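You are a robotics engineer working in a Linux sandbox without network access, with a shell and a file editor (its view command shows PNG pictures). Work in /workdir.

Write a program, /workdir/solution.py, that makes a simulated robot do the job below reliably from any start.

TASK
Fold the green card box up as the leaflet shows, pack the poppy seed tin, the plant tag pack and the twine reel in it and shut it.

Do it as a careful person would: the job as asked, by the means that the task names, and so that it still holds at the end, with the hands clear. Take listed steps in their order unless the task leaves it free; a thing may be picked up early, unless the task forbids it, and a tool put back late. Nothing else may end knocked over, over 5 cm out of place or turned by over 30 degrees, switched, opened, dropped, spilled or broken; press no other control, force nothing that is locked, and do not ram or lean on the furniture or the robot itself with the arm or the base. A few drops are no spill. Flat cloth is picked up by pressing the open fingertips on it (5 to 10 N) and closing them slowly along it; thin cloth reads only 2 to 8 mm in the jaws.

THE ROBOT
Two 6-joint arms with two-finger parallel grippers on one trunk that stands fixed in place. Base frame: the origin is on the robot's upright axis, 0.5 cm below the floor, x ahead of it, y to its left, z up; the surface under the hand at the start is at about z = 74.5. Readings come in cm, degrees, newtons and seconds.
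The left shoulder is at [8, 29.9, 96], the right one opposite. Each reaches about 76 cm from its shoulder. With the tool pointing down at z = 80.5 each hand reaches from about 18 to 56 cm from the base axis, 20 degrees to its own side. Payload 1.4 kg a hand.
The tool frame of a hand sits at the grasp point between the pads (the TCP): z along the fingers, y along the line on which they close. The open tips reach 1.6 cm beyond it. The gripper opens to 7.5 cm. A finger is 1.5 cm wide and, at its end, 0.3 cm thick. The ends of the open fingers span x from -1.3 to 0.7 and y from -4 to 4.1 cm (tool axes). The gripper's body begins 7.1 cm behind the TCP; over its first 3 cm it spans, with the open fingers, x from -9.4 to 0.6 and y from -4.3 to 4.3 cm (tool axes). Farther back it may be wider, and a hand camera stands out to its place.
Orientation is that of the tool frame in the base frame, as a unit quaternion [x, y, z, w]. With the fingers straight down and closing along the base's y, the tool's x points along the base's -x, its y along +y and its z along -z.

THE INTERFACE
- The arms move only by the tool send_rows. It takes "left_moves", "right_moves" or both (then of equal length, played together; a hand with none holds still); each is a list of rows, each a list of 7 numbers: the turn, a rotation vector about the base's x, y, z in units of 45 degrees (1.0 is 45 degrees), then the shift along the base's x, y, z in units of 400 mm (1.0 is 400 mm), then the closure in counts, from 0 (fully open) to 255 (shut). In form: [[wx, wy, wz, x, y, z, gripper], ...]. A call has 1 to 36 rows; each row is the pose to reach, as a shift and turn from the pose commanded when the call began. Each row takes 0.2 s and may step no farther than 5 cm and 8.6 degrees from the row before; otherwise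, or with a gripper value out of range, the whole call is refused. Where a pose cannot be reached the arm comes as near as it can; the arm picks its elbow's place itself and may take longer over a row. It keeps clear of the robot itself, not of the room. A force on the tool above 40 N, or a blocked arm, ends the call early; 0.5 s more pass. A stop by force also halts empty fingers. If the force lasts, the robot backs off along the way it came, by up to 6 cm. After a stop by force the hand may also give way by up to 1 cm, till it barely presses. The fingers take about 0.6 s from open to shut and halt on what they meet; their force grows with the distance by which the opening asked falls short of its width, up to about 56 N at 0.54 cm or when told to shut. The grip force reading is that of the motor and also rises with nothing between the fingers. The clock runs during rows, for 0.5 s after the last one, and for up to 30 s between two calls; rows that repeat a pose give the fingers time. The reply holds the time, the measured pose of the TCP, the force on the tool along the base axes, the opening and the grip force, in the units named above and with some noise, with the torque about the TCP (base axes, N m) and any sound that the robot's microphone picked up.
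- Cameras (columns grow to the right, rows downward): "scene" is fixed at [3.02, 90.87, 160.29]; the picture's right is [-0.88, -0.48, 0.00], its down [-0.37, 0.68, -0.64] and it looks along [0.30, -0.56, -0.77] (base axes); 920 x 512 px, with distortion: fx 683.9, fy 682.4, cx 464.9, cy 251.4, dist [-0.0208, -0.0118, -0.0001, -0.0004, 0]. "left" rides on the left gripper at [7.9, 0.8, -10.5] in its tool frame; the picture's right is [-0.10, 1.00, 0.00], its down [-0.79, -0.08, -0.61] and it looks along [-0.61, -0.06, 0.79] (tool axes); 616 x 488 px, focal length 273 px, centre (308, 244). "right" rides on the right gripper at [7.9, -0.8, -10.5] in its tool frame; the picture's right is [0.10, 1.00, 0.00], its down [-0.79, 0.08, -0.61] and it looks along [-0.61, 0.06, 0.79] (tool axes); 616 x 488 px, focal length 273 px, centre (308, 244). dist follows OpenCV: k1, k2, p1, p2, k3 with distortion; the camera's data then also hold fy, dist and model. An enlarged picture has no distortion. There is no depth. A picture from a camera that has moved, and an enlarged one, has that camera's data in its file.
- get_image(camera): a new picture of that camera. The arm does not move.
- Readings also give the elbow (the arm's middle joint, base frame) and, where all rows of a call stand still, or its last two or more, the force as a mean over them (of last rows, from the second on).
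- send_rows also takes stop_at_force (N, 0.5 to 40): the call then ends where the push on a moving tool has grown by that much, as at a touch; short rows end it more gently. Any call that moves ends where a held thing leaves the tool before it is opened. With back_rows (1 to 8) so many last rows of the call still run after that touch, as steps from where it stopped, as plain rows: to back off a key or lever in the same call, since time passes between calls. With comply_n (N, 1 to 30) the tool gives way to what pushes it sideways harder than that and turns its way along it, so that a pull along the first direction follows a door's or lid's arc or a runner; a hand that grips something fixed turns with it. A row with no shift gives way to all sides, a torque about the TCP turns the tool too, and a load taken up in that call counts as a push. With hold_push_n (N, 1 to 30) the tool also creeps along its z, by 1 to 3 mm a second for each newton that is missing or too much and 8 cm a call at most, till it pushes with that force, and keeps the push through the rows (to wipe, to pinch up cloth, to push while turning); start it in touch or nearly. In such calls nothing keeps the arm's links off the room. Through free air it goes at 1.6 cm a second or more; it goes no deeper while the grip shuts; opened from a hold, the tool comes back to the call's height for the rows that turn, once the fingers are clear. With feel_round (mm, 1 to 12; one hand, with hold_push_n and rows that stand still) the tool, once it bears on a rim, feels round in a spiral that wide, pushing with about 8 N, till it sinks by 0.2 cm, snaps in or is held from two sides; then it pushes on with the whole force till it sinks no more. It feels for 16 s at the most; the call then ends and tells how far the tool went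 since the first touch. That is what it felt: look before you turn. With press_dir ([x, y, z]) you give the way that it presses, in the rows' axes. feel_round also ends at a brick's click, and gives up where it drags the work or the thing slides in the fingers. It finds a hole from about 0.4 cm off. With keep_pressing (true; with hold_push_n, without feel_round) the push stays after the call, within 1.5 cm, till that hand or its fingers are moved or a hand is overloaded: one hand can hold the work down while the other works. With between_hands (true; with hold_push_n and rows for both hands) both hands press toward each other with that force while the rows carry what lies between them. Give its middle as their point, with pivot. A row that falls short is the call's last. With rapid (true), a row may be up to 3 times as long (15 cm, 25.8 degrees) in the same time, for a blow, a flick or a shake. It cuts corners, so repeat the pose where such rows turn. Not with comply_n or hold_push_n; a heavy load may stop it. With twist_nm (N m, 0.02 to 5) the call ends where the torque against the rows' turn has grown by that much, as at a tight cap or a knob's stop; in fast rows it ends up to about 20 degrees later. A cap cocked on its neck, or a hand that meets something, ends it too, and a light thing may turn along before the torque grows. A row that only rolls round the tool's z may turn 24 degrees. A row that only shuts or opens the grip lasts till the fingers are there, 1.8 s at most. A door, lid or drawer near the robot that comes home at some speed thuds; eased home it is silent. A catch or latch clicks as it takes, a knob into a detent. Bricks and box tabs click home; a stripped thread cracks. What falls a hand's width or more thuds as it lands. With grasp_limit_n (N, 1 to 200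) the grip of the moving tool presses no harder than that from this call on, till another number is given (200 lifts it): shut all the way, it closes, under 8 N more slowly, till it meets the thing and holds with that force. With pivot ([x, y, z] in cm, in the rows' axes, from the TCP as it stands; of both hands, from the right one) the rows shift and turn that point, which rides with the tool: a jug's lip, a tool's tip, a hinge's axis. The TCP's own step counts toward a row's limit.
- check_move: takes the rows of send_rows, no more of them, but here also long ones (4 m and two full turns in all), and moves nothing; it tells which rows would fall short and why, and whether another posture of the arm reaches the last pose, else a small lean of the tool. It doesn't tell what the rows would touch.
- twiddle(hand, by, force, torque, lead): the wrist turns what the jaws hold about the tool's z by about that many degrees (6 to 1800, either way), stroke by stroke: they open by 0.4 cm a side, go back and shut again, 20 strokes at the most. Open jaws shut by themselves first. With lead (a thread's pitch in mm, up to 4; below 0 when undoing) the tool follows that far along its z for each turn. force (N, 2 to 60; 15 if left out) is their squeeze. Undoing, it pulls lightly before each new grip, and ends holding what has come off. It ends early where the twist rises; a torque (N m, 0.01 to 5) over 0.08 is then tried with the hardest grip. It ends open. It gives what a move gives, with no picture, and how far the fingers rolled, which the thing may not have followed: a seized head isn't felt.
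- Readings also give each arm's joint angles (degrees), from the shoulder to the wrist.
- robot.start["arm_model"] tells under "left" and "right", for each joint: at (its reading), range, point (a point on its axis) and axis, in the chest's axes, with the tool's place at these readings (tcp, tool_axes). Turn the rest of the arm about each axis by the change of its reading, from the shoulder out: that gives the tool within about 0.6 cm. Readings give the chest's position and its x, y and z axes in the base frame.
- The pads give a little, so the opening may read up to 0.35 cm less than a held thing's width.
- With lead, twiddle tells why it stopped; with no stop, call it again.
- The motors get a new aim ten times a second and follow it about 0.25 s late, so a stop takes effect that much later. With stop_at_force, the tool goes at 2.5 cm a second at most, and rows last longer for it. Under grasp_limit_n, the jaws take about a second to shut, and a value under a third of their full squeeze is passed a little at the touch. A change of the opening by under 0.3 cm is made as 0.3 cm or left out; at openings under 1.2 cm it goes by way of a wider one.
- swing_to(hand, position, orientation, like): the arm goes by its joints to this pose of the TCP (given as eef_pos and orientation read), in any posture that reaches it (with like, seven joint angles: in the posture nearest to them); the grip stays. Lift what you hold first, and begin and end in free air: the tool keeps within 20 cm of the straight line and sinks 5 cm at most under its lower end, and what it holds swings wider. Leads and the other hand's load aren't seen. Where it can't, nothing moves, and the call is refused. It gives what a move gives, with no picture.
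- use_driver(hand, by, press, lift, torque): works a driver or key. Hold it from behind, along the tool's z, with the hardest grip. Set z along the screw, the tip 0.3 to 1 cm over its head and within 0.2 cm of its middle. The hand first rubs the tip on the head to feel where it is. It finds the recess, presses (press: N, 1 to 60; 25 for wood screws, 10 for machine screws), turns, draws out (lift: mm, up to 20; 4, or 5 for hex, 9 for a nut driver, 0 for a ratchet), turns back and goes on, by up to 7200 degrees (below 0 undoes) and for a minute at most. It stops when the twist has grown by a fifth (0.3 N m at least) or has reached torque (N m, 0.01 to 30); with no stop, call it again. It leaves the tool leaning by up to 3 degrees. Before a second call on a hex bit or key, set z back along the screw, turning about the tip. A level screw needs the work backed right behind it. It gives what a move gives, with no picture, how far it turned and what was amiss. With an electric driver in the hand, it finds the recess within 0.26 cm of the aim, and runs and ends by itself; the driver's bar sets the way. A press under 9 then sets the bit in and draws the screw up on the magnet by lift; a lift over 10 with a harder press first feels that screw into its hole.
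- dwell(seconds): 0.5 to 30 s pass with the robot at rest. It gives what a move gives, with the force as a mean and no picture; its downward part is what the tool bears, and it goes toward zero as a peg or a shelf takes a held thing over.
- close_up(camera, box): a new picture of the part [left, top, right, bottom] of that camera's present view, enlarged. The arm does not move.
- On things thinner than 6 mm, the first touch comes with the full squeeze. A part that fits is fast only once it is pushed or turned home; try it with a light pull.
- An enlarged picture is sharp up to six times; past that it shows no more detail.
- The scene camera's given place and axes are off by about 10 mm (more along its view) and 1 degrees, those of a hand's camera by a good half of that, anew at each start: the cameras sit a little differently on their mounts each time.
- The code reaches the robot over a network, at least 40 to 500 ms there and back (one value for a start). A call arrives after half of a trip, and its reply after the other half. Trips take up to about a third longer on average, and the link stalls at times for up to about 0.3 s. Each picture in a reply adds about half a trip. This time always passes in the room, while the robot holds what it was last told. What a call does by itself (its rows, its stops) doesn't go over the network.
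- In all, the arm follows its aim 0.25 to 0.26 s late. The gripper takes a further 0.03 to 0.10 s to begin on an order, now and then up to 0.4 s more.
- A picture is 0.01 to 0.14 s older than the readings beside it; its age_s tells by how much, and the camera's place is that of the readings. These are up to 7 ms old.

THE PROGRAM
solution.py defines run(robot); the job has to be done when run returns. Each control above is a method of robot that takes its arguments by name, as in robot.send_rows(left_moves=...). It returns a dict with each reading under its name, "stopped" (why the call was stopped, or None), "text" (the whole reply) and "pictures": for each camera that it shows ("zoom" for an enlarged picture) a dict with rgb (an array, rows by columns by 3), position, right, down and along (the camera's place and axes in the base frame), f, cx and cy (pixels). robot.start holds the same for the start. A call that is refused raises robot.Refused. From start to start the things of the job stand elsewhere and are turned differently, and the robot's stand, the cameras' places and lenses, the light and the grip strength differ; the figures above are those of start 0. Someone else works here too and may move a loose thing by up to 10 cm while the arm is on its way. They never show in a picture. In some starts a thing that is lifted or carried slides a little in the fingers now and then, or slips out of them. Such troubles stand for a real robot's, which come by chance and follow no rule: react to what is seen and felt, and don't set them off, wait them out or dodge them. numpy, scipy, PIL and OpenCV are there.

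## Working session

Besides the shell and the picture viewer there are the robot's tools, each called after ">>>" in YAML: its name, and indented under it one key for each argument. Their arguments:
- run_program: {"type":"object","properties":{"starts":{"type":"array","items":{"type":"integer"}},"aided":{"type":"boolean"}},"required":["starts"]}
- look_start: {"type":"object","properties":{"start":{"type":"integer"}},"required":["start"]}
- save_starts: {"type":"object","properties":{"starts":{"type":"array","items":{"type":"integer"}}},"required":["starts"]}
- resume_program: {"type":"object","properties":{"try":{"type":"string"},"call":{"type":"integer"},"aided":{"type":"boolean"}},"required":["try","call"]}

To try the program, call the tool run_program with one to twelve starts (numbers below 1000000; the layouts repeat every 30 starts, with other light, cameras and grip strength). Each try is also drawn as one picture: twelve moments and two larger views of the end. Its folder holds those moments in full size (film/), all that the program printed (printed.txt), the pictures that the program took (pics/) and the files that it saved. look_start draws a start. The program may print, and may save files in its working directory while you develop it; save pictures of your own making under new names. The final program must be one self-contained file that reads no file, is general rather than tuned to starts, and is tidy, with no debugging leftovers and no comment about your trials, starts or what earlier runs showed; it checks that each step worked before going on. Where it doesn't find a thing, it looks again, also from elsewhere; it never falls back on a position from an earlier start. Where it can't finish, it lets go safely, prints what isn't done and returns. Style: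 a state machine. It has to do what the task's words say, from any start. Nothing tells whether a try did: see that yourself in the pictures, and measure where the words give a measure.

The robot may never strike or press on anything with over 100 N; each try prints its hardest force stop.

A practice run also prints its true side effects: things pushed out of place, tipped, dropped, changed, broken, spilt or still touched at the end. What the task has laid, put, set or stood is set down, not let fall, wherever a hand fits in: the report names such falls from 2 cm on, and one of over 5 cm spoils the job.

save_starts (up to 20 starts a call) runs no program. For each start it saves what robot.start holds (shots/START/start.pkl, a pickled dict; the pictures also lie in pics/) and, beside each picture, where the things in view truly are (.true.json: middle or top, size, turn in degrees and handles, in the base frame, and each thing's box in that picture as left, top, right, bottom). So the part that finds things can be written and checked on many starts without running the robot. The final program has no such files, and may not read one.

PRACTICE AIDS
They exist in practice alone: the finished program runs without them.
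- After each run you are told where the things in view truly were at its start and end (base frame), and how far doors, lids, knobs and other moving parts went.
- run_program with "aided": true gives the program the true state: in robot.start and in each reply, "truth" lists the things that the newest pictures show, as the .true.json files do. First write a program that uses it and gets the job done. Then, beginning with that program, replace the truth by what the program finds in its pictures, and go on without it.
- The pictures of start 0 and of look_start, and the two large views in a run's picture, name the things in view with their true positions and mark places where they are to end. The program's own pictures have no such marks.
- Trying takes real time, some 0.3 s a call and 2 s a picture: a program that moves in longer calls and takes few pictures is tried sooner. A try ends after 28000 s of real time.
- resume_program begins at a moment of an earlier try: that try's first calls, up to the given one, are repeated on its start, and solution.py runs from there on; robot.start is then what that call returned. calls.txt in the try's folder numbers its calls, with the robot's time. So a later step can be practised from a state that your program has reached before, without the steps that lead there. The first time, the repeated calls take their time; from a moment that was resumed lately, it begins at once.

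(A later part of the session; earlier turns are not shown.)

>>> resume_program:
  try: "031_start21"
  call: 97
  aided: true

```text
start 21: the program ran to its end; ended at 215 s after 25 calls; force stops 0; side effects: swap box is still touched; picture: runs/032_start21/film.png
truly, at the start (base frame, cm): green card box middle [43.7, 16.5, 74.0], turned -91.0 degrees; poppy seed tin middle [30.1, -10.3, 75.3], turned -90.0 degrees; green card box inside top [43.9, 16.5, 74.2], turned -91.0 degrees; plant tag pack middle [38.7, -10.3, 75.1], turned -86.0 degrees; twine reel middle [47.2, -10.2, 75.2], turned -90.0 degrees; green card box wall top middle [32.0, 16.7, 74.0], turned to -0.0 degrees (shut 90.0, open 0.0); green card box inner wall middle [29.4, 16.7, 74.0], turned to 0.0 degrees (shut 90.0, open 0.0); green card box front wall middle [34.7, 16.7, 74.0], turned to -0.0 degrees (shut 90.0, open 0.0); green card box right front ear middle [34.3, 4.7, 74.0], turned to -0.0 degrees (shut 90.0, open 0.0); green card box right side middle [43.6, 4.5, 74.0], turned to 0.0 degrees (shut 90.0, open 0.0); green card box left front ear middle [34.7, 28.7, 74.0], turned to -0.0 degrees (shut 90.0, open 0.0); goods tray middle [38.7, -10.3, 74.4], turned -90.0 degrees; green card box left side middle [43.9, 28.6, 74.0], turned to 0.0 degrees (shut 90.0, open 0.0); green card box back wall middle [52.8, 16.4, 74.0], turned to -0.0 degrees (shut 90.0, open 0.0); green card box right back ear middle [52.6, 4.4, 74.0], turned to 0.0 degrees (shut 90.0, open 0.0); green card box left back ear middle [52.9, 28.4, 74.0], turned to 0.0 degrees (shut 90.0, open 0.0)
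truly, at the end (base frame, cm): green card box middle [40.7, 13.0, 74.0], turned -87.0 degrees; poppy seed tin middle [30.1, -10.3, 75.3], turned -90.0 degrees; green card box inside top [40.9, 13.0, 74.2], turned -87.0 degrees; plant tag pack middle [38.7, -10.3, 75.1], turned -86.0 degrees; twine reel middle [47.2, -10.2, 75.2], turned -90.0 degrees; green card box inner wall middle [26.4, 12.2, 74.1], turned to 0.5 degrees (shut 90.0, open 0.0); green card box left side middle [40.1, 23.0, 76.4], turned to 80.8 degrees (shut 90.0, open 0.0); green card box wall top middle [29.0, 12.3, 74.0], turned to 0.3 degrees (shut 90.0, open 0.0); green card box front wall middle [31.7, 12.5, 74.0], turned to -0.0 degrees (shut 90.0, open 0.0); green card box back wall middle [49.7, 13.5, 74.0], turned to 0.0 degrees (shut 90.0, open 0.0); green card box left back ear middle [49.1, 23.5, 76.3], turned to -0.7 degrees (shut 90.0, open 0.0); green card box left front ear middle [33.1, 19.8, 76.8], turned to 72.7 degrees (shut 90.0, open 0.0); green card box right front ear middle [33.6, 5.2, 76.8], turned to 64.5 degrees (shut 90.0, open 0.0); green card box right side middle [41.3, 3.0, 76.4], turned to 81.3 degrees (shut 90.0, open 0.0); green card box right back ear middle [50.2, 3.5, 76.3], turned to -0.6 degrees (shut 90.0, open 0.0); green card box lid middle [58.2, 14.0, 74.0], turned to -0.0 degrees (shut 90.0, open 0.0)
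truly, parts that move: green card box wall top turns from 90 (shut) to 0 (open) degrees: -0 at the start, -0 to 10.5 on the way, 0.3 at the end; green card box inner wall turns from 90 (shut) to 0 (open) degrees: 0 at the start, 0 to 10.2 on the way, 0.5 at the end; green card box front wall turns from 90 (shut) to 0 (open) degrees: -0 at the start, -0 to 2.4 on the way, -0 at the end; green card box right front ear turns from 90 (shut) to 0 (open) degrees: -0 at the start, -0.6 to 118.5 on the way, 64.5 at the end; green card box right side turns from 90 (shut) to 0 (open) degrees: 0 at the start, 0 to 86.2 on the way, 81.3 at the end; green card box left front ear turns from 90 (shut) to 0 (open) degrees: -0 at the start, -0.7 to 133.4 on the way, 72.7 at the end; green card box left side turns from 90 (shut) to 0 (open) degrees: 0 at the start, 0 to 86.5 on the way, 80.8 at the end; green card box back wall turns from 90 (shut) to 0 (open) degrees: -0 at the start, -0 to -0 on the way, 0 at the end
== right_fear 97 t 166.0
109 look r [-8.8 -5.8  2.1] e [-0.5 -0.6 -0.5] F [ 2  4 -1] g 3.01 fear- 64 side+ 81 bear+ -1 side- 81 fear+ 73 bear- -1 box (40.5, 13.0, -88.0, 0)
== front_up 109 t 192.1
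113 bite r [-14.1  -1.9   0.8] e [ 0.1 -0.4  0.4] F [-14  -3   3] g 4.01
120 prise r [-13.4  -2.2   3. ] e [-0.3 -0.7 -0.5] F [-16  -2   0] g 4.03 inner 10 top 10 front 2 box (40.7, 13.0, -87.0, 0)
122 look r [-15.1  -1.7   3.3] e [ 0.  -0.2 -0.2] F [ 2  4 -2] g 3.91 inner 0 top 0 front 0
FAIL front_up Stopped("{'top': 14}")
```

```bash
cd /workdir && ls && wc -l dev/*.py && cat mk.py && cat dev/base.py dev/kin.py dev/model.py
```

```text
__pycache__
dev
last.py
m.png
mk.py
mk.sh
mont.py
old
pics
rec.sh
rect.png
runs
shots
solution.py
start0
   64 dev/aid.py
  144 dev/arm.py
   43 dev/base.py
   33 dev/cal.py
   23 dev/cal1.py
   35 dev/cal2.py
   17 dev/cal3.py
   15 dev/cal4.py
  105 dev/dry.py
   21 dev/e1.py
   44 dev/e2.py
   30 dev/fitcol.py
   66 dev/flat.py
   33 dev/job.py
   44 dev/kin.py
   56 dev/model.py
  204 dev/ops.py
   26 dev/opt.py
    3 dev/rect.py
   13 dev/tips.py
   16 dev/top.py
   14 dev/why.py
   24 dev/x1.py
   27 dev/x2.py
 1100 total
"""mk.py [until] [run step]: builds solution.py for practice"""
import sys,glob,pickle
until=sys.argv[1] if len(sys.argv)>1 else 'end'; res=''
if len(sys.argv)>3:
    d=sorted(glob.glob('runs/'+sys.argv[2]+'*'))[-1]; b=pickle.load(open(d+'/saves.pkl','rb'))[sys.argv[3]]; res=b.hex(); print('try',d.split('/')[-1],'call',pickle.loads(b)['n'])
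src=''.join(open('dev/%s.py'%n).read()+'\n' for n in open('dev/order.txt').read().split())
open('solution.py','w').write(src+'\nUNTIL=%r\nRESUME=%r\n'%(until,res))
compile(src,'solution.py','exec')
import math, pickle
import cv2
import numpy as np
from scipy import ndimage
from scipy.optimize import least_squares
from scipy.spatial.transform import Rotation as Rot

X, Y, Z = np.eye(3)


def rotv(v):
    return cv2.Rodrigues(np.asarray(v, float))[0]


def rot(axis, deg):
    return rotv(np.asarray(axis, float) * math.radians(deg))


def logr(R):
    return Rot.from_matrix(R).as_rotvec()


def heading(deg):
    return np.array([math.cos(math.radians(deg)), math.sin(math.radians(deg)), 0.0])


def azimuth(v):
    return math.degrees(math.atan2(v[1], v[0]))


def tool(yaw, lean=0.0, toward=0.0):
    """Fingers down with the camera side toward azimuth yaw, the wrist then leaning toward an azimuth."""
    return rot(heading(toward + 90), lean) @ rot(Z, yaw) @ np.diag([1.0, -1.0, -1.0])


def inside(poly, pts):
    a = np.asarray(poly)[None]
    b, p = np.roll(a, -1, 1), pts[:, None]
    spans = (a[..., 1] > p[..., 1]) != (b[..., 1] > p[..., 1])
    x = a[..., 0] + (p[..., 1] - a[..., 1]) * (b[..., 0] - a[..., 0]) / (b[..., 1] - a[..., 1] + 1e-12)
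    return (spans & (p[..., 0] < x)).sum(1) % 2 == 1


SIDE = {"left": 1.0, "right": -1.0}
LOW = np.array([-148.0, -88, 2, -88, 2, -118])
HIGH = np.array([173.0, 118, 175, 88, 178, 118])
FORE = math.hypot(24.5, 6.0)
FORE_ANG = math.atan2(6.0, 24.5)
def Rx(a): c, s = math.cos(a), math.sin(a); return np.array([[1, 0, 0], [0, c, -s], [0, s, c]])
def Ry(a): c, s = math.cos(a), math.sin(a); return np.array([[c, 0, s], [0, 1, 0], [-s, 0, c]])
def Rz(a): c, s = math.cos(a), math.sin(a); return np.array([[c, -s, 0], [s, c, 0], [0, 0, 1]])
def joints_of(r, h):
    return np.delete(np.array(r[h + "_joint angles"], float), 2)
def fk(h, q, full=False):
    s = SIDE[h]; a = np.radians(np.asarray(q) - [0, 0, 90, 0, 90, 0])
    R = Rz(-s * a[0]); p0 = np.array([6.0, 30 * s, 96]); p1 = p0 + R @ [2.0, 0, 0]
    ay = R[:, 1]
    R = R @ Ry(a[1]); p2 = p1 + R @ [0, 0, 26.4]
    R = R @ Ry(a[2]); p3 = p2 + R @ [24.5, 0, 6]
    R = R @ Ry(a[3]); p4 = p3 + R @ [7.4, 0, 0]
    a5 = s * R[:, 2]
    R = R @ Rz(s * a[4]) @ Rx(-s * a[5])
    p = p4 + R @ [16.63, 0, -4.4]
    T = R @ Ry(math.pi / 2)
    if full:
        return p, T, np.array([p0, p1, p2, p3, p4, p4]), np.array([-s * Z, ay, ay, ay, a5, -s * R[:, 0]])
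    return p, T
def ik(h, p, T):
    """Joint angles for a tool pose and the least margin (degrees) to a joint's limit."""
    s = SIDE[h]
    w = p - 16.63 * T[:, 2] - 4.4 * T[:, 0] - [6.0, 30 * s, 96]
    yaw = math.atan2(w[1], w[0])
    R = Rz(-yaw) @ T @ Ry(-math.pi / 2)
    pitch = math.atan2(-R[2, 0], R[0, 0])
    if pitch < -math.pi / 2: pitch += 2 * math.pi
    side = math.asin(max(-1, min(1, R[1, 0])))
    M = Rz(-side) @ Ry(-pitch) @ R
    roll = math.atan2(M[2, 1], M[1, 1])
    r = math.hypot(w[0], w[1]) - 2 - 7.4 * math.cos(pitch); z = w[2] + 7.4 * math.sin(pitch)
    d = math.hypot(r, z)
    c = (d * d - 26.4 ** 2 - FORE ** 2) / (2 * 26.4 * FORE)
    if abs(c) >= 1: return None, -abs(d - 26.4 - FORE) * 3 - 10
    bend = math.acos(c)
    q2 = math.atan2(r, z) - math.atan2(FORE * math.sin(bend), 26.4 + FORE * c)
    q3 = bend - math.pi / 2 + FORE_ANG
    q = np.degrees([-s * yaw, q2, q3, pitch - q2 - q3, s * side, -s * roll]) + [0, 0, 90, 0, 90, 0]
    return q, min(np.min(q - LOW), np.min(HIGH - q), math.degrees(bend) - 10)
HALF = 0.15
def mirror(poly):
    return [(u, -v) for u, v in poly][::-1]
def both(half):
    return half + mirror(half)
_SIDE = [(6.32, 9.66), (6.32, 14.39), (-6.32, 14.39), (-6.32, 9.66)]
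_FEAR = [(-6.32, 10.01), (-6.32, 14.19), (-10.25, 14.19), (-12.23, 13.17), (-12.23, 10.01)]
_BEAR = [(11.7, 10.01), (11.7, 13.22), (9.7, 14.2), (6.32, 14.2), (6.32, 10.01)]
_WING = [(22.97, 9.24), (21.44, 13.17), (16.25, 13.17), (14.83, 12.49), (13.57, 11.71), (12.65, 10.87), (12.14, 10.01), (11.96, 9.24)]
# name: parent, a point of the crease, its axis, outline (counter-clockwise, in the flat blank)
PANELS = {
    "base": (None, None, None, both([(6.66, 9.66), (-6.66, 9.66)])),
    "side+": ("base", (0, 9.66), (1, 0), _SIDE),
    "side-": ("base", (0, -9.66), (-1, 0), mirror(_SIDE)),
    "fear+": ("side+", (-6.32, 0), (0, 1), _FEAR),
    "fear-": ("side-", (-6.32, 0), (0, 1), mirror(_FEAR)),
    "bear+": ("side+", (6.32, 0), (0, -1), _BEAR),
    "bear-": ("side-", (6.32, 0), (0, -1), mirror(_BEAR)),
    "front": ("base", (-6.66, 0), (0, 1), both([(-6.66, 9.8), (-11.36, 9.8)])),
    "top": ("front", (-11.36, 0), (0, 1), both([(-11.36, 9.38), (-12.04, 9.35)])),
    "inner": ("top", (-12.04, 0), (0, 1), both([(-12.04, 9.35), (-16.41, 9.07), (-16.41, 7.04), (-16.71, 6.89), (-16.71, 3.74), (-16.41, 3.57)])),
    "back": ("base", (6.66, 0), (0, -1), both([(11.37, 9.66), (6.66, 9.66)])),
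    "lid": ("back", (11.37, 0), (0, -1), both([(23.71, 9.24), (11.37, 9.24)])),
    "wing+": ("lid", (0, 9.24), (1, 0), _WING),
    "wing-": ("lid", (0, -9.24), (-1, 0), mirror(_WING)),
    "tuck": ("lid", (23.71, 0), (0, -1), both([(27.53, 7.61), (23.71, 8.75)])),
}


class Box:
    """Pose of the base panel and the angle of every crease."""

    def __init__(self, R, p, angles=None):
        self.R, self.p = R, p
        self.angles = dict(angles or dict.fromkeys(PANELS, 0.0))

    def but(self, angles):
        return Box(self.R, self.p, {**self.angles, **angles})

    def at(self, u, v, z=0.0):
        return self.p + self.R @ [u, v, z]

    def frame(self, name):
        """Turn and shift that take a point of the flat blank to where this panel has it."""
        parent, point, axis, _ = PANELS[name]
        if parent is None:
            return self.R, self.p
        R, p = self.frame(parent)
        turn, c = rot([*axis, 0], self.angles[name]), np.array([*point, 0.0])
        return R @ turn, p + R @ (c - turn @ c)

    def on(self, name, u, v, z=0.0):
        R, p = self.frame(name)
        return p + R @ [u, v, z]
```

```bash
cd /workdir && cat dev/arm.py dev/ops.py
```

```text
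TIP = np.array([0.15, 0.0, 1.55])
LAG = np.array([0.2, 1.2, 0.8, 0.7, 0.65, 0.85])
STIFF = np.array([80.0, 80, 80, 10, 10, 10]) / 1.1
CAM_R = {h: Rot.from_matrix(np.array([[-0.0974 * s, 0.9952, 0], [-0.787, -0.0768 * s, -0.6122], [-0.6093, -0.0597 * s, 0.7907]]).T).as_matrix() for h, s in SIDE.items()}
CAM_P = {h: np.array([7.9, 0.785 * s, -10.39]) for h, s in SIDE.items()}
TIP_MARKS = np.array([[0.68, -3.85, 1.52], [0.68, 3.85, 1.52]])


def finger_surface():
    """Points on the finger whose pad faces -y, from the middle of the pad's end."""
    pts = []
    for depth in np.arange(0, 7.01, 0.2):
        back = np.interp(depth, [0, 2, 4, 6, 7], [-0.4, -1.6, -3.0, -6.0, -9.4])
        thick = np.interp(depth, [0, 2.5, 6.5], [0.28, 0.7, 2.5])
        for x in np.linspace(back, 0.6, 3 + int(2 * (0.6 - back))):
            pts += [(x - TIP[0], 0, -depth), (x - TIP[0], thick, -depth)]
    return np.array(pts)


FINGER = finger_surface()


class Unreachable(Exception):
    pass


class Stopped(Exception):
    pass


class Arm:
    def __init__(s, bot, h):
        s.bot, s.name, s.side = bot, h, SIDE[h]
        s.off, s.mount = np.zeros(6), np.zeros(6)
        s.gap = min(7.5, bot.last[h + "_opening"])
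        s.restart()

    def restart(s):
        r = s.bot.last
        s.cmd = np.array(r[s.name + "_eef_pos"], float), Rot.from_quat(r[s.name + "_orientation"]).as_matrix()
        s.aim, s.way, s.force = s.q(), np.zeros(6), np.zeros(3)

    def q(s):
        return joints_of(s.bot.last, s.name)

    def tip(s, q=None):
        p, T = fk(s.name, (s.q() if q is None else q) + s.off)
        return p + T @ TIP, T

    def target(s):
        return s.tip(s.aim)

    def camera(s, q=None, off=None, mount=None):
        off = s.off if off is None else off
        m = s.mount if mount is None else mount
        p, T = fk(s.name, (s.q() if q is None else q) + off)
        return T @ rotv(np.radians(m[:3])) @ CAM_R[s.name], p + T @ (CAM_P[s.name] + m[3:])

    def margin(s, p, T):
        q, m = ik(s.name, p - T @ TIP, T)
        return m if q is None else min(m, np.min(q - s.off - LOW), np.min(HIGH - q + s.off))

    def solve(s, p, T):
        if s.margin(p, T) < 2:
            raise Unreachable(f"the {s.name} hand cannot reach {np.round(p)}")
        return ik(s.name, p - T @ TIP, T)[0] - s.off

    def plan(s, ways, step=2.5, turn=5.5):
        """Rows (joints, gap, force) through waypoints with p, R, gap, force; 'swing' goes by the joints."""
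        q, gap, force, rows = s.aim, s.gap, s.force, []
        for w in ways:
            p, R = s.tip(q)
            p1, R1, gap1, force1 = w.get("p", p), w.get("R", R), w.get("gap", gap), np.array(w.get("force", force), float)
            rv, q1 = logr(R1 @ R.T), s.solve(p1, R1)
            n = max(w.get("n", 1), np.linalg.norm(p1 - p) / step, math.degrees(np.linalg.norm(rv)) / turn)
            if w.get("swing"):
                n = max(n / 1.3, np.abs(q1 - q).max() / 7, 1)
            n = math.ceil(n - 1e-6)
            for t in np.arange(1, n + 1) / n:
                qt = q + (q1 - q) * t if w.get("swing") else s.solve(p + (p1 - p) * t, rotv(rv * t) @ R)
                rows.append((qt, gap + (gap1 - gap) * t, force + (force1 - force) * t))
                s.bot.planned(s, rows[-1], w)
            q, gap, force = q1, gap1, force1
        return rows

    def command(s, q, gap, force):
        """The pose to ask for so that the soft joints come to q and push with that force."""
        s.way = np.clip(s.way + (q - s.aim) / 0.15, -1, 1)
        s.aim, s.gap, s.force = q, gap, force
        p, T, points, axes = fk(s.name, q, True)
        torque = (axes * np.cross(p + T @ TIP - points, force)).sum(1) / 100
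        asked = q + LAG * s.way + np.degrees(torque / STIFF)
        return (*fk(s.name, np.clip(asked, LOW + 0.5, HIGH - 0.5)), 255 * (1 - gap / 7.5))

    def shortfall(s, along, free):
        """The push that is missing to bring the fingertips to their target."""
        p, T, points, axes = fk(s.name, s.aim, True)
        J = np.cross(axes, p + T @ TIP - points)
        J, error = J @ along * free, (s.target()[0] - s.tip()[0]) @ along * free
        return np.linalg.solve((J.T / STIFF) @ J / 100 + 0.02 * np.eye(3), error)

    def move(s, *ways, step=2.5, turn=5.5, **options):
        s.bot.play({s: s.plan(ways, step, turn)}, **options)


class Bot:
    def __init__(s, robot):
        s.robot, s.last = robot, robot.start
        s.left, s.right = Arm(s, "left"), Arm(s, "right")

    def planned(s, arm, row, way):
        pass

    def call(s, name, **args):
        return getattr(s.robot, name)(**args)

    def play(s, plans, rest=0, **options):
        steps, last = [], {a: (*a.cmd, 255 * (1 - a.gap / 7.5)) for a in plans}
        for i in range(max(map(len, plans.values())) + rest):
            now = {a: a.command(*rows[min(i, len(rows) - 1)]) for a, rows in plans.items()}
            change = {a: (now[a][0] - p, logr(now[a][1] @ R.T), now[a][2] - g) for a, (p, R, g) in last.items()}
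            n = math.ceil(max(max(1, np.linalg.norm(dp) / 4.6, math.degrees(np.linalg.norm(dr)) / 8.2) for dp, dr, _ in change.values()))
            for t in np.arange(1, n + 1) / n:
                steps.append({a: (last[a][0] + dp * t, rotv(dr * t) @ last[a][1], last[a][2] + dg * t) for a, (dp, dr, dg) in change.items()})
            last = now
        for first in range(0, len(steps), 36):
            moves = {}
            for a in plans:
                part, (p0, R0) = [step[a] for step in steps[first:first + 36]], a.cmd
                moves[a.name + "_moves"] = [[*map(float, logr(R @ R0.T) * 4 / math.pi), *map(float, (p - p0) / 40), float(np.clip(g, 0, 255))] for p, R, g in part]
                a.cmd = part[-1][:2]
            s.last = s.call("send_rows", **moves, **options)
            if s.last["stopped"] or "out of reach" in s.last["text"]:
                for a in plans:
                    a.restart()
                raise Stopped(s.last["stopped"] or s.last["text"].split("as far as the arm can: ")[1].split("\n")[0])

    def wait(s, seconds):
        s.last = s.call("dwell", seconds=seconds)

    def picture(s, camera):
        return s.call("get_image", camera=camera)["pictures"][camera]


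def sided(name, s):
    return name + ("+" if s > 0 else "-")


def touch(box, panel, spot, T, gap=0.0, finger=0):
    """Tip place at which a finger (+1, -1, or 0 for both shut) bears on the outer face of a panel at spot."""
    R, p = box.frame(panel)
    pts = np.vstack([FINGER * [1, f, 1] for f in ((finger,) if finger else (1, -1))]) @ T.T @ R
    over = inside(PANELS[panel][3], pts[:, :2] + spot)
    depth = pts[over, 2].max() if over.any() else 0.0
    return p + R @ [*spot, -HALF - depth] - T[:, 1] * finger * gap / 2


class Moves:
    def T(s, arm, yaw, lean=0.0, toward=0.0, extra=0.0):
        """A hand posture in the box's frame, mirrored for the right arm and leaning extra toward its shoulder."""
        home = azimuth([6 - s.box.p[0], 30 * arm.side - s.box.p[1]])
        return rot(heading(home + 90), extra) @ s.box.R @ tool(yaw * arm.side, lean, toward * arm.side)

    def within_reach(s, arm, make):
        """The waypoints make(extra) for the least extra lean that brings them all within reach."""
        for extra in range(0, 36, 4):
            ways = make(extra)
            if min(arm.margin(w["p"], w["R"]) for w in ways) > 6:
                return ways
        raise Unreachable(f"the {arm.name} hand cannot reach the box")

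    def above(s, p, height):
        return np.array([p[0], p[1], max(p[2], s.box.p[2] + height)])

    def travel(s, arm, way, height=9.0):
        """Waypoints that rise clear of the box, swing over and come down to way."""
        p, R = arm.target()
        return [dict(p=s.over(arm, p, R, height), force=np.zeros(3)),
                dict(p=s.over(arm, way["p"], way["R"], height), R=way["R"], gap=way.get("gap", 0), swing=True), way]

    def over(s, arm, p, R, height):
        """The place above p, drawn in toward the shoulder as far as reach asks."""
        inward = heading(azimuth([6 - p[0], 30 * arm.side - p[1]]))
        places = [s.above(p, height) + inward * d for d in np.arange(0, 8, 0.5)]
        return next((q for q in places if arm.margin(q, R) > 4), places[0])

    def stand_by(s, arm):
        p = s.box.at(-4, arm.side * 19, 14)
        way, = s.within_reach(arm, lambda e: [dict(p=p, R=s.T(arm, 170, 15, 90, e), gap=arm.gap)])
        arm.move(*s.travel(arm, way, 11))

    def hold(s, arm, u=0.0, v=-1.0, posture=(180, 30, 90), force=24.0, brace=(0, 0)):
        """Press the base on to the table with shut fingertips."""
        p = s.box.at(u, arm.side * v, HALF + 0.15)
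        way, = s.within_reach(arm, lambda e: [dict(p=p, R=s.T(arm, *posture, e))])
        arm.move(*s.travel(arm, dict(way, p=p + 1.2 * Z)), dict(way, n=2), dict(force=-force * Z, n=2), dict(force=s.box.R @ [*brace, -force]))

    def let_go(s, arm):
        arm.move(dict(force=np.zeros(3), n=2), dict(p=arm.target()[0] + 2 * Z, n=2))

    def prise(s, arm, panel, crease, spot, inward, posture, gap, push, lift, angle):
        """Lift a flat panel by pressing a fingertip against its cut edge and carrying that edge up."""
        spot, inward = np.array(spot), np.array(inward, float)

        def make(extra):
            T, ahead = s.T(arm, *posture, extra), s.box.R @ [*inward, 0]
            ends = np.vstack([(FINGER[FINGER[:, 2] == 0] + [0, gap / 2, 0]) * [1, f, 1] for f in (1, -1)]) @ T.T
            ends = ends[ends[:, 2] < ends[:, 2].min() + 0.3]
            lead = ahead * (ends @ ahead).max() + Z * ends[:, 2].min()

            def way(th, along, z, force, n):
                box = s.box.but({crease: th})
                R, p = box.frame(panel)
                return dict(p=p + R @ [*(spot + inward * along), z] - lead, R=T, gap=gap, force=R @ force, n=n, box=box, axes=R)
            ways = [way(0, -0.55, 1.5, [0, 0, 0], 1), way(0, -0.55, -HALF, [0, 0, 0], 3), way(0, -0.55, -HALF, [0, 0, -4], 2),
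                    way(0, 0.3, -HALF, [*inward * push, -3], 5), way(0, 0.3, -HALF, [*inward * push, 0], 4)]
            return ways + [way(th, 0.3, -HALF, [*inward * push, lift * min(1, th / 12)], 2) for th in np.arange(4, angle + 1, 4.0)]
        ways = s.within_reach(arm, make)
        arm.move(*s.travel(arm, ways[0]))
        arm.move(*ways[1:3])
        arm.move(ways[3])
        arm.move(ways[4])
        s.note("bite", arm)
        s.follow(arm, ways[5:] + ways[-1:] * 2, 5, 3, None, (0, 0, 1))
        s.note("prise", arm)
        s.bot.wait(1.0)
        arm.move(dict(p=ways[-1]["p"] - s.box.R @ [*inward * 2.0, 0], force=np.zeros(3), n=3))

    def sweep(s, arm, panel, spot, states, posture, force, gap=0.0):
        """Waypoints at which a fingertip bears on spot while the box goes through these states (crease angles)."""
        states = [st if isinstance(st, dict) else {panel: st} for st in states]

        def make(extra):
            ways = []
            for state in states:
                box, th = s.box.but(state), state.get(panel)
                T, axes = s.T(arm, *(posture(th) if callable(posture) else posture), extra), box.frame(panel)[0]
                p = touch(box, panel, spot(th) if callable(spot) else spot, T, gap, -np.sign(gap * T[:, 1] @ axes[:, 2]))
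                ways.append(dict(p=s.above(p, 0.35), R=T, gap=gap, force=axes[:, 2] * force, box=box, axes=axes))
            return ways
        return s.within_reach(arm, make)

    def follow(s, arm, ways, most=5.0, chunk=3, tag=None, free=(1, 1, 1)):
        """Go through waypoints in short stages, adding up to most newtons where the card holds the fingers back."""
        more = np.zeros(3)
        for i in range(0, len(ways), chunk):
            part = ways[i:i + chunk]
            axes = part[-1]["axes"]
            for _ in range(4):
                arm.move(*[dict(w, force=w["force"] + w["axes"] @ more) for w in part])
                if tag: s.note(tag + str(more.round(1)), arm)
                more += 0.7 * arm.shortfall(axes, free)
                more *= min(1.0, most / (np.linalg.norm(more) + 1e-9))
                if (arm.target()[0] - arm.tip()[0]) @ axes[:, 2] < 0.6 or np.linalg.norm(more) > most - 0.01:
                    break
                part = [dict(part[-1], n=1)]

    def fold_side(s, arm):
        panel, sd = sided("side", arm.side), arm.side
        for i in range(3):
            s.prise(arm, panel, panel, (0, 14.39 * sd), (0, -sd), (180, 12, 90), 4.0, 11, 4.5, 40)
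            s.look(arm, panel)
            if s.box.angles[panel] > 8 or DRY: break
        first = s.sweep(arm, panel, (0, 13.2 * sd), np.linspace(20, 65, 8), (180, 40, 90), 3)
        ways = s.sweep(arm, panel, (0, 12.7 * sd), np.linspace(20, 142, 19), (180, 40, 90), 3.5)
        start = dict(p=s.box.at(0, 15.6 * sd, 0.6), R=ways[0]["R"], gap=0)
        under = [dict(p=s.box.at(0, 15.4 * sd, 0), force=-Z, n=2), dict(p=s.box.at(0, 13.9 * sd, 0), force=-s.box.R[:, 1] * sd * 3, n=3)]
        arm.move(*s.travel(arm, start, 4), *under)
        s.follow(arm, first, 5, 2)
        s.note("first", arm)
        arm.move(dict(ways[0], n=4, force=np.zeros(3)))
        s.follow(arm, ways[1:] + ways[-1:] * 6)
        s.bot.wait(4.0)
        arm.move(*[dict(w, force=np.zeros(3)) for w in ways[:4:-2]])
        s.expect({panel: 82})
        s.look(arm, panel)

    def fold_ear(s, arm, front):
        panel, sd = sided("fear" if front else "bear", arm.side), arm.side
        spot = lambda th: (-11.0 if front else 10.5, sd * np.interp(th, [0, 70], [10.5, 11.5]))
        posture = lambda th: (np.interp(th, [0, 45], [180, 222]), np.interp(th, [30, 75, 105], [12, 20, 10]), np.interp(th, [0, 70], [90, 155]))
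        ways = s.sweep(arm, panel, spot, np.linspace(-15, 115, 14), posture, 0.7, 3.0)
        arm.move(*s.travel(arm, dict(ways[0], force=np.zeros(3), box=s.box)))
        s.follow(arm, ways[1:] + ways[-1:] * 2, 1, 3)
        s.bot.wait(2.0)
        arm.move(*[dict(w, force=np.zeros(3)) for w in ways[:6:-1]])
        s.expect({panel: 68})
        s.look(arm, panel)

    def prise_front(s, arm):
        s.prise(arm, "inner", "top", (-16.41, 1.5 * arm.side), (1, 0), (90, 19, 128), 4.0, 12, 3.5, 40)
        s.expect({"top": 14})
        s.look(arm, "front")

        def make(extra):
            T, ways = s.T(arm, 90, 21, 125, extra), []
            pad = -T[:, 1] * 2 * np.sign(T[:, 1] @ s.box.R[:, 0])
            for front, top, inner in [(0, s.box.angles["top"], 0), (3, 20, 4)] + [(th, 28, 8) for th in range(8, 60, 8)]:
                box = s.box.but({"front": front, "top": top, "inner": inner})
                edge = box.on("inner", -16.71, 5.3 * arm.side, -HALF)
                axes = s.box.but({"front": front + (top + inner) / 2}).frame("front")[0]
                ways.append(dict(p=s.above(edge + T[:, 2], 0) - pad, R=T, gap=4.0, force=axes @ [3, 0, 2], box=box, axes=axes))
            return ways
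        ways = s.within_reach(arm, make)
        start = dict(ways[0], p=ways[0]["p"] - s.box.R[:, 0], force=np.zeros(3))
        arm.move(dict(start, p=start["p"] + 3 * Z), dict(start, n=3), dict(ways[0], force=s.box.R[:, 0] * 2, n=3))
        s.follow(arm, ways[1:], 3, 2, "up", (0, 1, 1))
        arm.move(dict(ways[3], p=ways[3]["p"] - s.box.R[:, 0], force=np.zeros(3), n=4))
        s.expect({"front": 26})
        s.look(arm, "front")

    def roll_front(s, arm):
        sd = arm.side
        spot = (-15.0, 6.0 * sd)

        def make(extra):
            T, ways = s.T(arm, 90, 20, 88, extra), []
            finger = np.sign(T[:, 1] @ s.box.R[:, 0])
            for turn in np.arange(40, 271, 10.0):
                bend = max(np.interp(turn, [40, 70], [14, 25]), turn - 92)
                top = min(0.85 * bend, 90)
                box = s.box.but({"front": turn - bend, "top": top, "inner": bend - top})
                pad = touch(box, "inner", spot, T, 0, finger)
                reach = (s.box.R.T @ (pad - s.box.p))[0] + 6.81
                gap = 0.0 if turn < 90 else float(np.clip(reach + np.interp(turn, [180, 220], [1.0, 0]), 0, 7.5))
                normal = box.frame("inner")[0][:, 2]
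                force = normal * np.interp(turn, [90, 120], [2, 4])
                if turn > 180:
                    force = force[2] * Z + s.box.R[:, 0] * 2
                ways.append(dict(p=s.above(pad - T[:, 1] * finger * gap / 2, 0.3), R=T, gap=gap, force=force, box=box, n=1 + (turn > 180), axes=box.frame('inner')[0]))
            return ways
        ways = s.within_reach(arm, make)
        start = dict(ways[0], p=ways[0]["p"] - s.box.R[:, 0] * 1.0, force=np.zeros(3), box=s.box)
        arm.move(*s.travel(arm, start, 6), grasp_limit_n=20)
        s.follow(arm, ways[:15], 4, 3, "up")
        s.bot.picture("right")
        for i in range(15, len(ways), 2):
            arm.move(*ways[i:i + 2], rest=1)
            s.note("roll %d" % (40 + 10 * (i + 1)), arm, 1)
        arm.move(dict(gap=0.3, n=4))
        s.note("squeeze", arm, 1)
        s.bot.wait(3.0)
        arm.move(dict(gap=3.5, force=np.zeros(3), n=4))
        s.note("open", arm, 1)
        s.expect({"front": 90, "top": 90, "inner": 90, "side+": 89, "side-": 89, "fear+": 90, "fear-": 90})
        s.look(arm, "inner")
```

```bash
cd /workdir && cat dev/job.py dev/aid.py dev/cal.py
```

```text
STEPS = ['place', 'cal', 'right_side', 'left_side', 'left_fear', 'right_fear', 'front_up', 'front_roll', 'end']
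class Job(Dev):
    def drag(s, arm, goal, u=0.0, lean=10):
        s.hold(arm, u, 0, (180, lean, 90), 4)
        p = arm.target()[0]; d = np.r_[goal - s.box.p[:2], 0]
        s.box = Box(s.box.R, s.box.p + d, s.box.angles)
        arm.move(dict(p=p + d, force=-4 * Z + 3 * d / np.linalg.norm(d)), step=1.0, rest=1); s.note('drag', arm)
        s.let_go(arm); s.look(arm, None)
    def place(s):
        if not DRY: GOAL[1] = min(s.box.p[1], max(t['centre'][1] for t in s.bot.truth if t['name'] in ('plant tag pack', 'poppy seed tin', 'twine reel')) + 23)
        s.stand_by(s.bot.left); s.stand_by(s.bot.right)
        for i in range(2):
            if np.linalg.norm(s.box.p[:2] - GOAL) > 1: s.drag(s.bot.left, GOAL)
    def cal(s):
        if DRY: s.stand_by(s.bot.left); return
        t = s.true_box(); s.box = calibrate(s); s.shift = s.box.R @ t[0].T, s.box.p - t[1]
    def swap(s, holder, *args):
        worker = s.other(holder)
        s.stand_by(holder); s.let_go(worker); s.stand_by(worker); s.hold(holder, *args)
    def other(s, arm): return s.bot.left if arm is s.bot.right else s.bot.right
    def left_side(s):
        s.swap(s.bot.right, 1.5, 2.5, (170, 32, 96), 24, (0, 5)); s.fold_side(s.bot.left)
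    def right_side(s):
        s.hold(s.bot.left, 1.5, 3, (160, 26, 97), 24, (0, -5)); s.fold_side(s.bot.right)
    def left_fear(s):
        s.fold_ear(s.bot.left, True)
    def right_fear(s):
        s.swap(s.bot.left, 2.0, 4.0, (168, 24, 82), 27, (-7, 0)); s.fold_ear(s.bot.right, True)
    def front_up(s):
        s.prise_front(s.bot.right)
    def front_roll(s):
        s.roll_front(s.bot.right); s.stand_by(s.bot.right); s.bot.picture('right'); s.bot.picture('scene')
GOAL = np.array([40.5, 18.0])
NAMES = {'left side': 'side+', 'right side': 'side-', 'left front ear': 'fear+', 'right front ear': 'fear-', 'left back ear': 'bear+', 'right back ear': 'bear-', 'front wall': 'front', 'wall top': 'top', 'inner wall': 'inner', 'back wall': 'back', 'lid': 'lid', 'left lid wing': 'wing+', 'right lid wing': 'wing-', 'tuck flap': 'tuck', 'tuck': 'tuck'}
LOG = []; SEEN = {}
class DevBot(Bot):
    n = 0; truth = []; tag = ''
    def call(s, name, **args):
        r = Bot.call(s, name, **args); s.n += 1
        if r.get('truth'): s.truth = r['truth']
        LOG.append((s.n, name, s.tag, {k: v for k, v in r.items() if k != 'pictures'}, {c: {a: b for a, b in p.items() if a != 'rgb'} for c, p in (r.get('pictures') or {}).items()},
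                    {a.name: dict(q=a.q(), aim=a.aim, off=a.off, mount=a.mount, gap=a.gap) for a in (s.left, s.right)}))
        extra = [l for l in r.get('text', '').split('\n') if l and not l.startswith(('time_s', 'left', 'right', 'chest'))]
        if extra and name in ('send_rows', 'dwell'): print('TEXT', s.n, extra)
        return r
    def angles(s):
        return {NAMES.get(t['name'][15:], t['name']): t['now'] for t in s.truth if 'now' in t}
class Dev(Moves):
    shift = None; want = {}
    def true_box(s):
        if not any(t['name'] == 'green card box' for t in s.bot.truth): return None
        return truth_box(s.bot.truth)
    def note(s, tag, arm, pic=0):
        p = s.box.R.T @ (arm.tip()[0] - s.box.p); e = s.box.R.T @ (arm.tip()[0] - arm.target()[0]); r = s.bot.last
        b = [t for t in s.bot.truth if t['name'] == 'green card box']
        now = {k: round(v) for k, v in s.bot.angles().items()}
        if b: now['box'] = (*b[0]['centre'][:2], b[0]['yaw'], b[0]['tilt'])
        ch = ['%s %s' % kv for kv in now.items() if SEEN.get(kv[0], 0) != kv[1]]; SEEN.update(now)
        print(s.bot.n, tag, arm.name[0], p.round(1), 'e', e.round(1), 'F', np.round(r[arm.name + '_ft_force']).astype(int), 'g', r[arm.name + '_opening'], *ch)
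        if pic: s.bot.picture(arm.name)
    def expect(s, angles):
        s.box.angles.update(angles); s.want = angles
    def look(s, arm, panel):
        s.note('look', arm); s.update(); want, s.want = s.want, {}
        if any(abs(s.box.angles[k] - v) > min(22, .6 * v + 1) for k, v in want.items()): raise Stopped(str(want))
    def update(s):
        t = s.true_box()
        if t and not DRY:
            if s.shift is None: s.shift = np.eye(3), np.zeros(3)
            s.box = Box(s.shift[0] @ t[0], np.r_[(t[1] + s.shift[1])[:2], s.box.p[2]], s.box.angles)
            s.box.angles.update({k: v for k, v in s.bot.angles().items() if k in PANELS})
    def save(s, name):
        st = dict(name=name, n=s.bot.n, box=(s.box.R, s.box.p, s.box.angles), shift=s.shift, extra={k: v for k, v in vars(s).items() if k not in ('bot', 'box', 'shift')},
                  arms={a.name: {k: v for k, v in vars(a).items() if k != 'bot'} for a in (s.bot.left, s.bot.right)}, truth=s.bot.truth, last={k: v for k, v in s.bot.last.items() if k != 'pictures'})
        SAVES[name] = pickle.dumps(st); s.bot.tag = name; print('==', name, s.bot.n, 't', s.bot.last.get('time_s'))
    def load(s, st):
        s.box = Box(*st['box']); s.shift = st['shift']; s.bot.n = st['n']; s.bot.truth = st['truth']; vars(s).update(st['extra'])
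        for a in (s.bot.left, s.bot.right): vars(a).update(st['arms'][a.name])
SAVES = {}; DRY = False
def run(robot):
    np.set_printoptions(suppress=True, linewidth=200)
    s = Job(); first = 0
    if RESUME:
        st = pickle.loads(bytes.fromhex(RESUME)); robot.start = {**st['last'], **robot.start}
        s.bot = DevBot(robot); s.load(st); first = STEPS.index(st['name'])
    else:
        s.bot = DevBot(robot); s.bot.truth = robot.start['truth']; s.box = Box(*s.true_box())
    try:
        for name in STEPS[first:]:
            s.save(name)
            if name == UNTIL: break
            getattr(s, name)()
    except (Unreachable, Stopped) as e:
        if DRY: raise
        print('FAIL', s.bot.tag, repr(e))
    finally:
        if not DRY: pickle.dump(LOG, open('log.pkl', 'wb')); pickle.dump(SAVES, open('saves.pkl', 'wb'))
def calibrate(s):
    """Joint offsets and camera mounts of both arms, and the pose of the flat blank."""
    views = {}
    for arm in (s.bot.left, s.bot.right):
        views[arm] = []
        for (u, v, z), posture in (((4, 8, 9), (180, 40, 90)), ((-3, 2, 8), (130, 15, 150)), ((4, -2, 9), (215, 12, 215)), ((0, 12, 8), (180, 0, 90))):
            way, = s.within_reach(arm, lambda e: [dict(p=s.box.at(u, v * arm.side, z), R=s.T(arm, *posture, e), gap=7.5)])
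            arm.move(*s.travel(arm, way, 8), rest=1)
            pic = s.bot.picture(arm.name)
            Rc, pc = arm.camera()
            fit = fit_flat(pic, s.box.R.T @ Rc, s.box.R.T @ (pc - s.box.p))
            if fit:
                views[arm].append((arm.q(), fit[0], fit[1], pic))
        s.stand_by(arm)
    tips = {arm: find_tips([v[3] for v in views[arm]])[:, :2] for arm in views}

    def misfit(x):
        Rb, pb, out = rot(Z, x[24]), x[25:28], []
        for arm, y in zip(views, (x[:12], x[12:24])):
            out += [y[:6] / 1.2, y[6:9] / 0.5, y[9:] / 0.6]
            for q, R, p, _ in views[arm]:
                Rc, pc = arm.camera(q, y[:6], y[6:])
                out += [np.degrees(logr(Rb @ R @ Rc.T)) / 0.3, (pb + Rb @ (p + R[:, 2] * 14) - pc - Rc[:, 2] * 14) / 0.15]
            d = (TIP_MARKS - CAM_P[arm.name] - y[9:]) @ (rotv(np.radians(y[6:9])) @ CAM_R[arm.name])
            out.append((d[:, :2] / d[:, 2:] * 272.7 + [308, 244] - tips[arm]).ravel() / 0.5)
        return np.concatenate(out)
    fit = least_squares(misfit, np.r_[np.zeros(24), azimuth(s.box.R[:, 0]), s.box.p])
    for arm, y in zip(views, (fit.x[:12], fit.x[12:24])):
        arm.off, arm.mount = y[:6], y[6:]
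    print('cal chi2', round(2 * fit.cost), len(fit.fun), 'box err', (fit.x[25:28] - s.box.p).round(2), round(fit.x[24] - azimuth(s.box.R[:, 0]), 2), fit.x[:24].round(1))
    return Box(rot(Z, fit.x[24]), fit.x[25:28])
```

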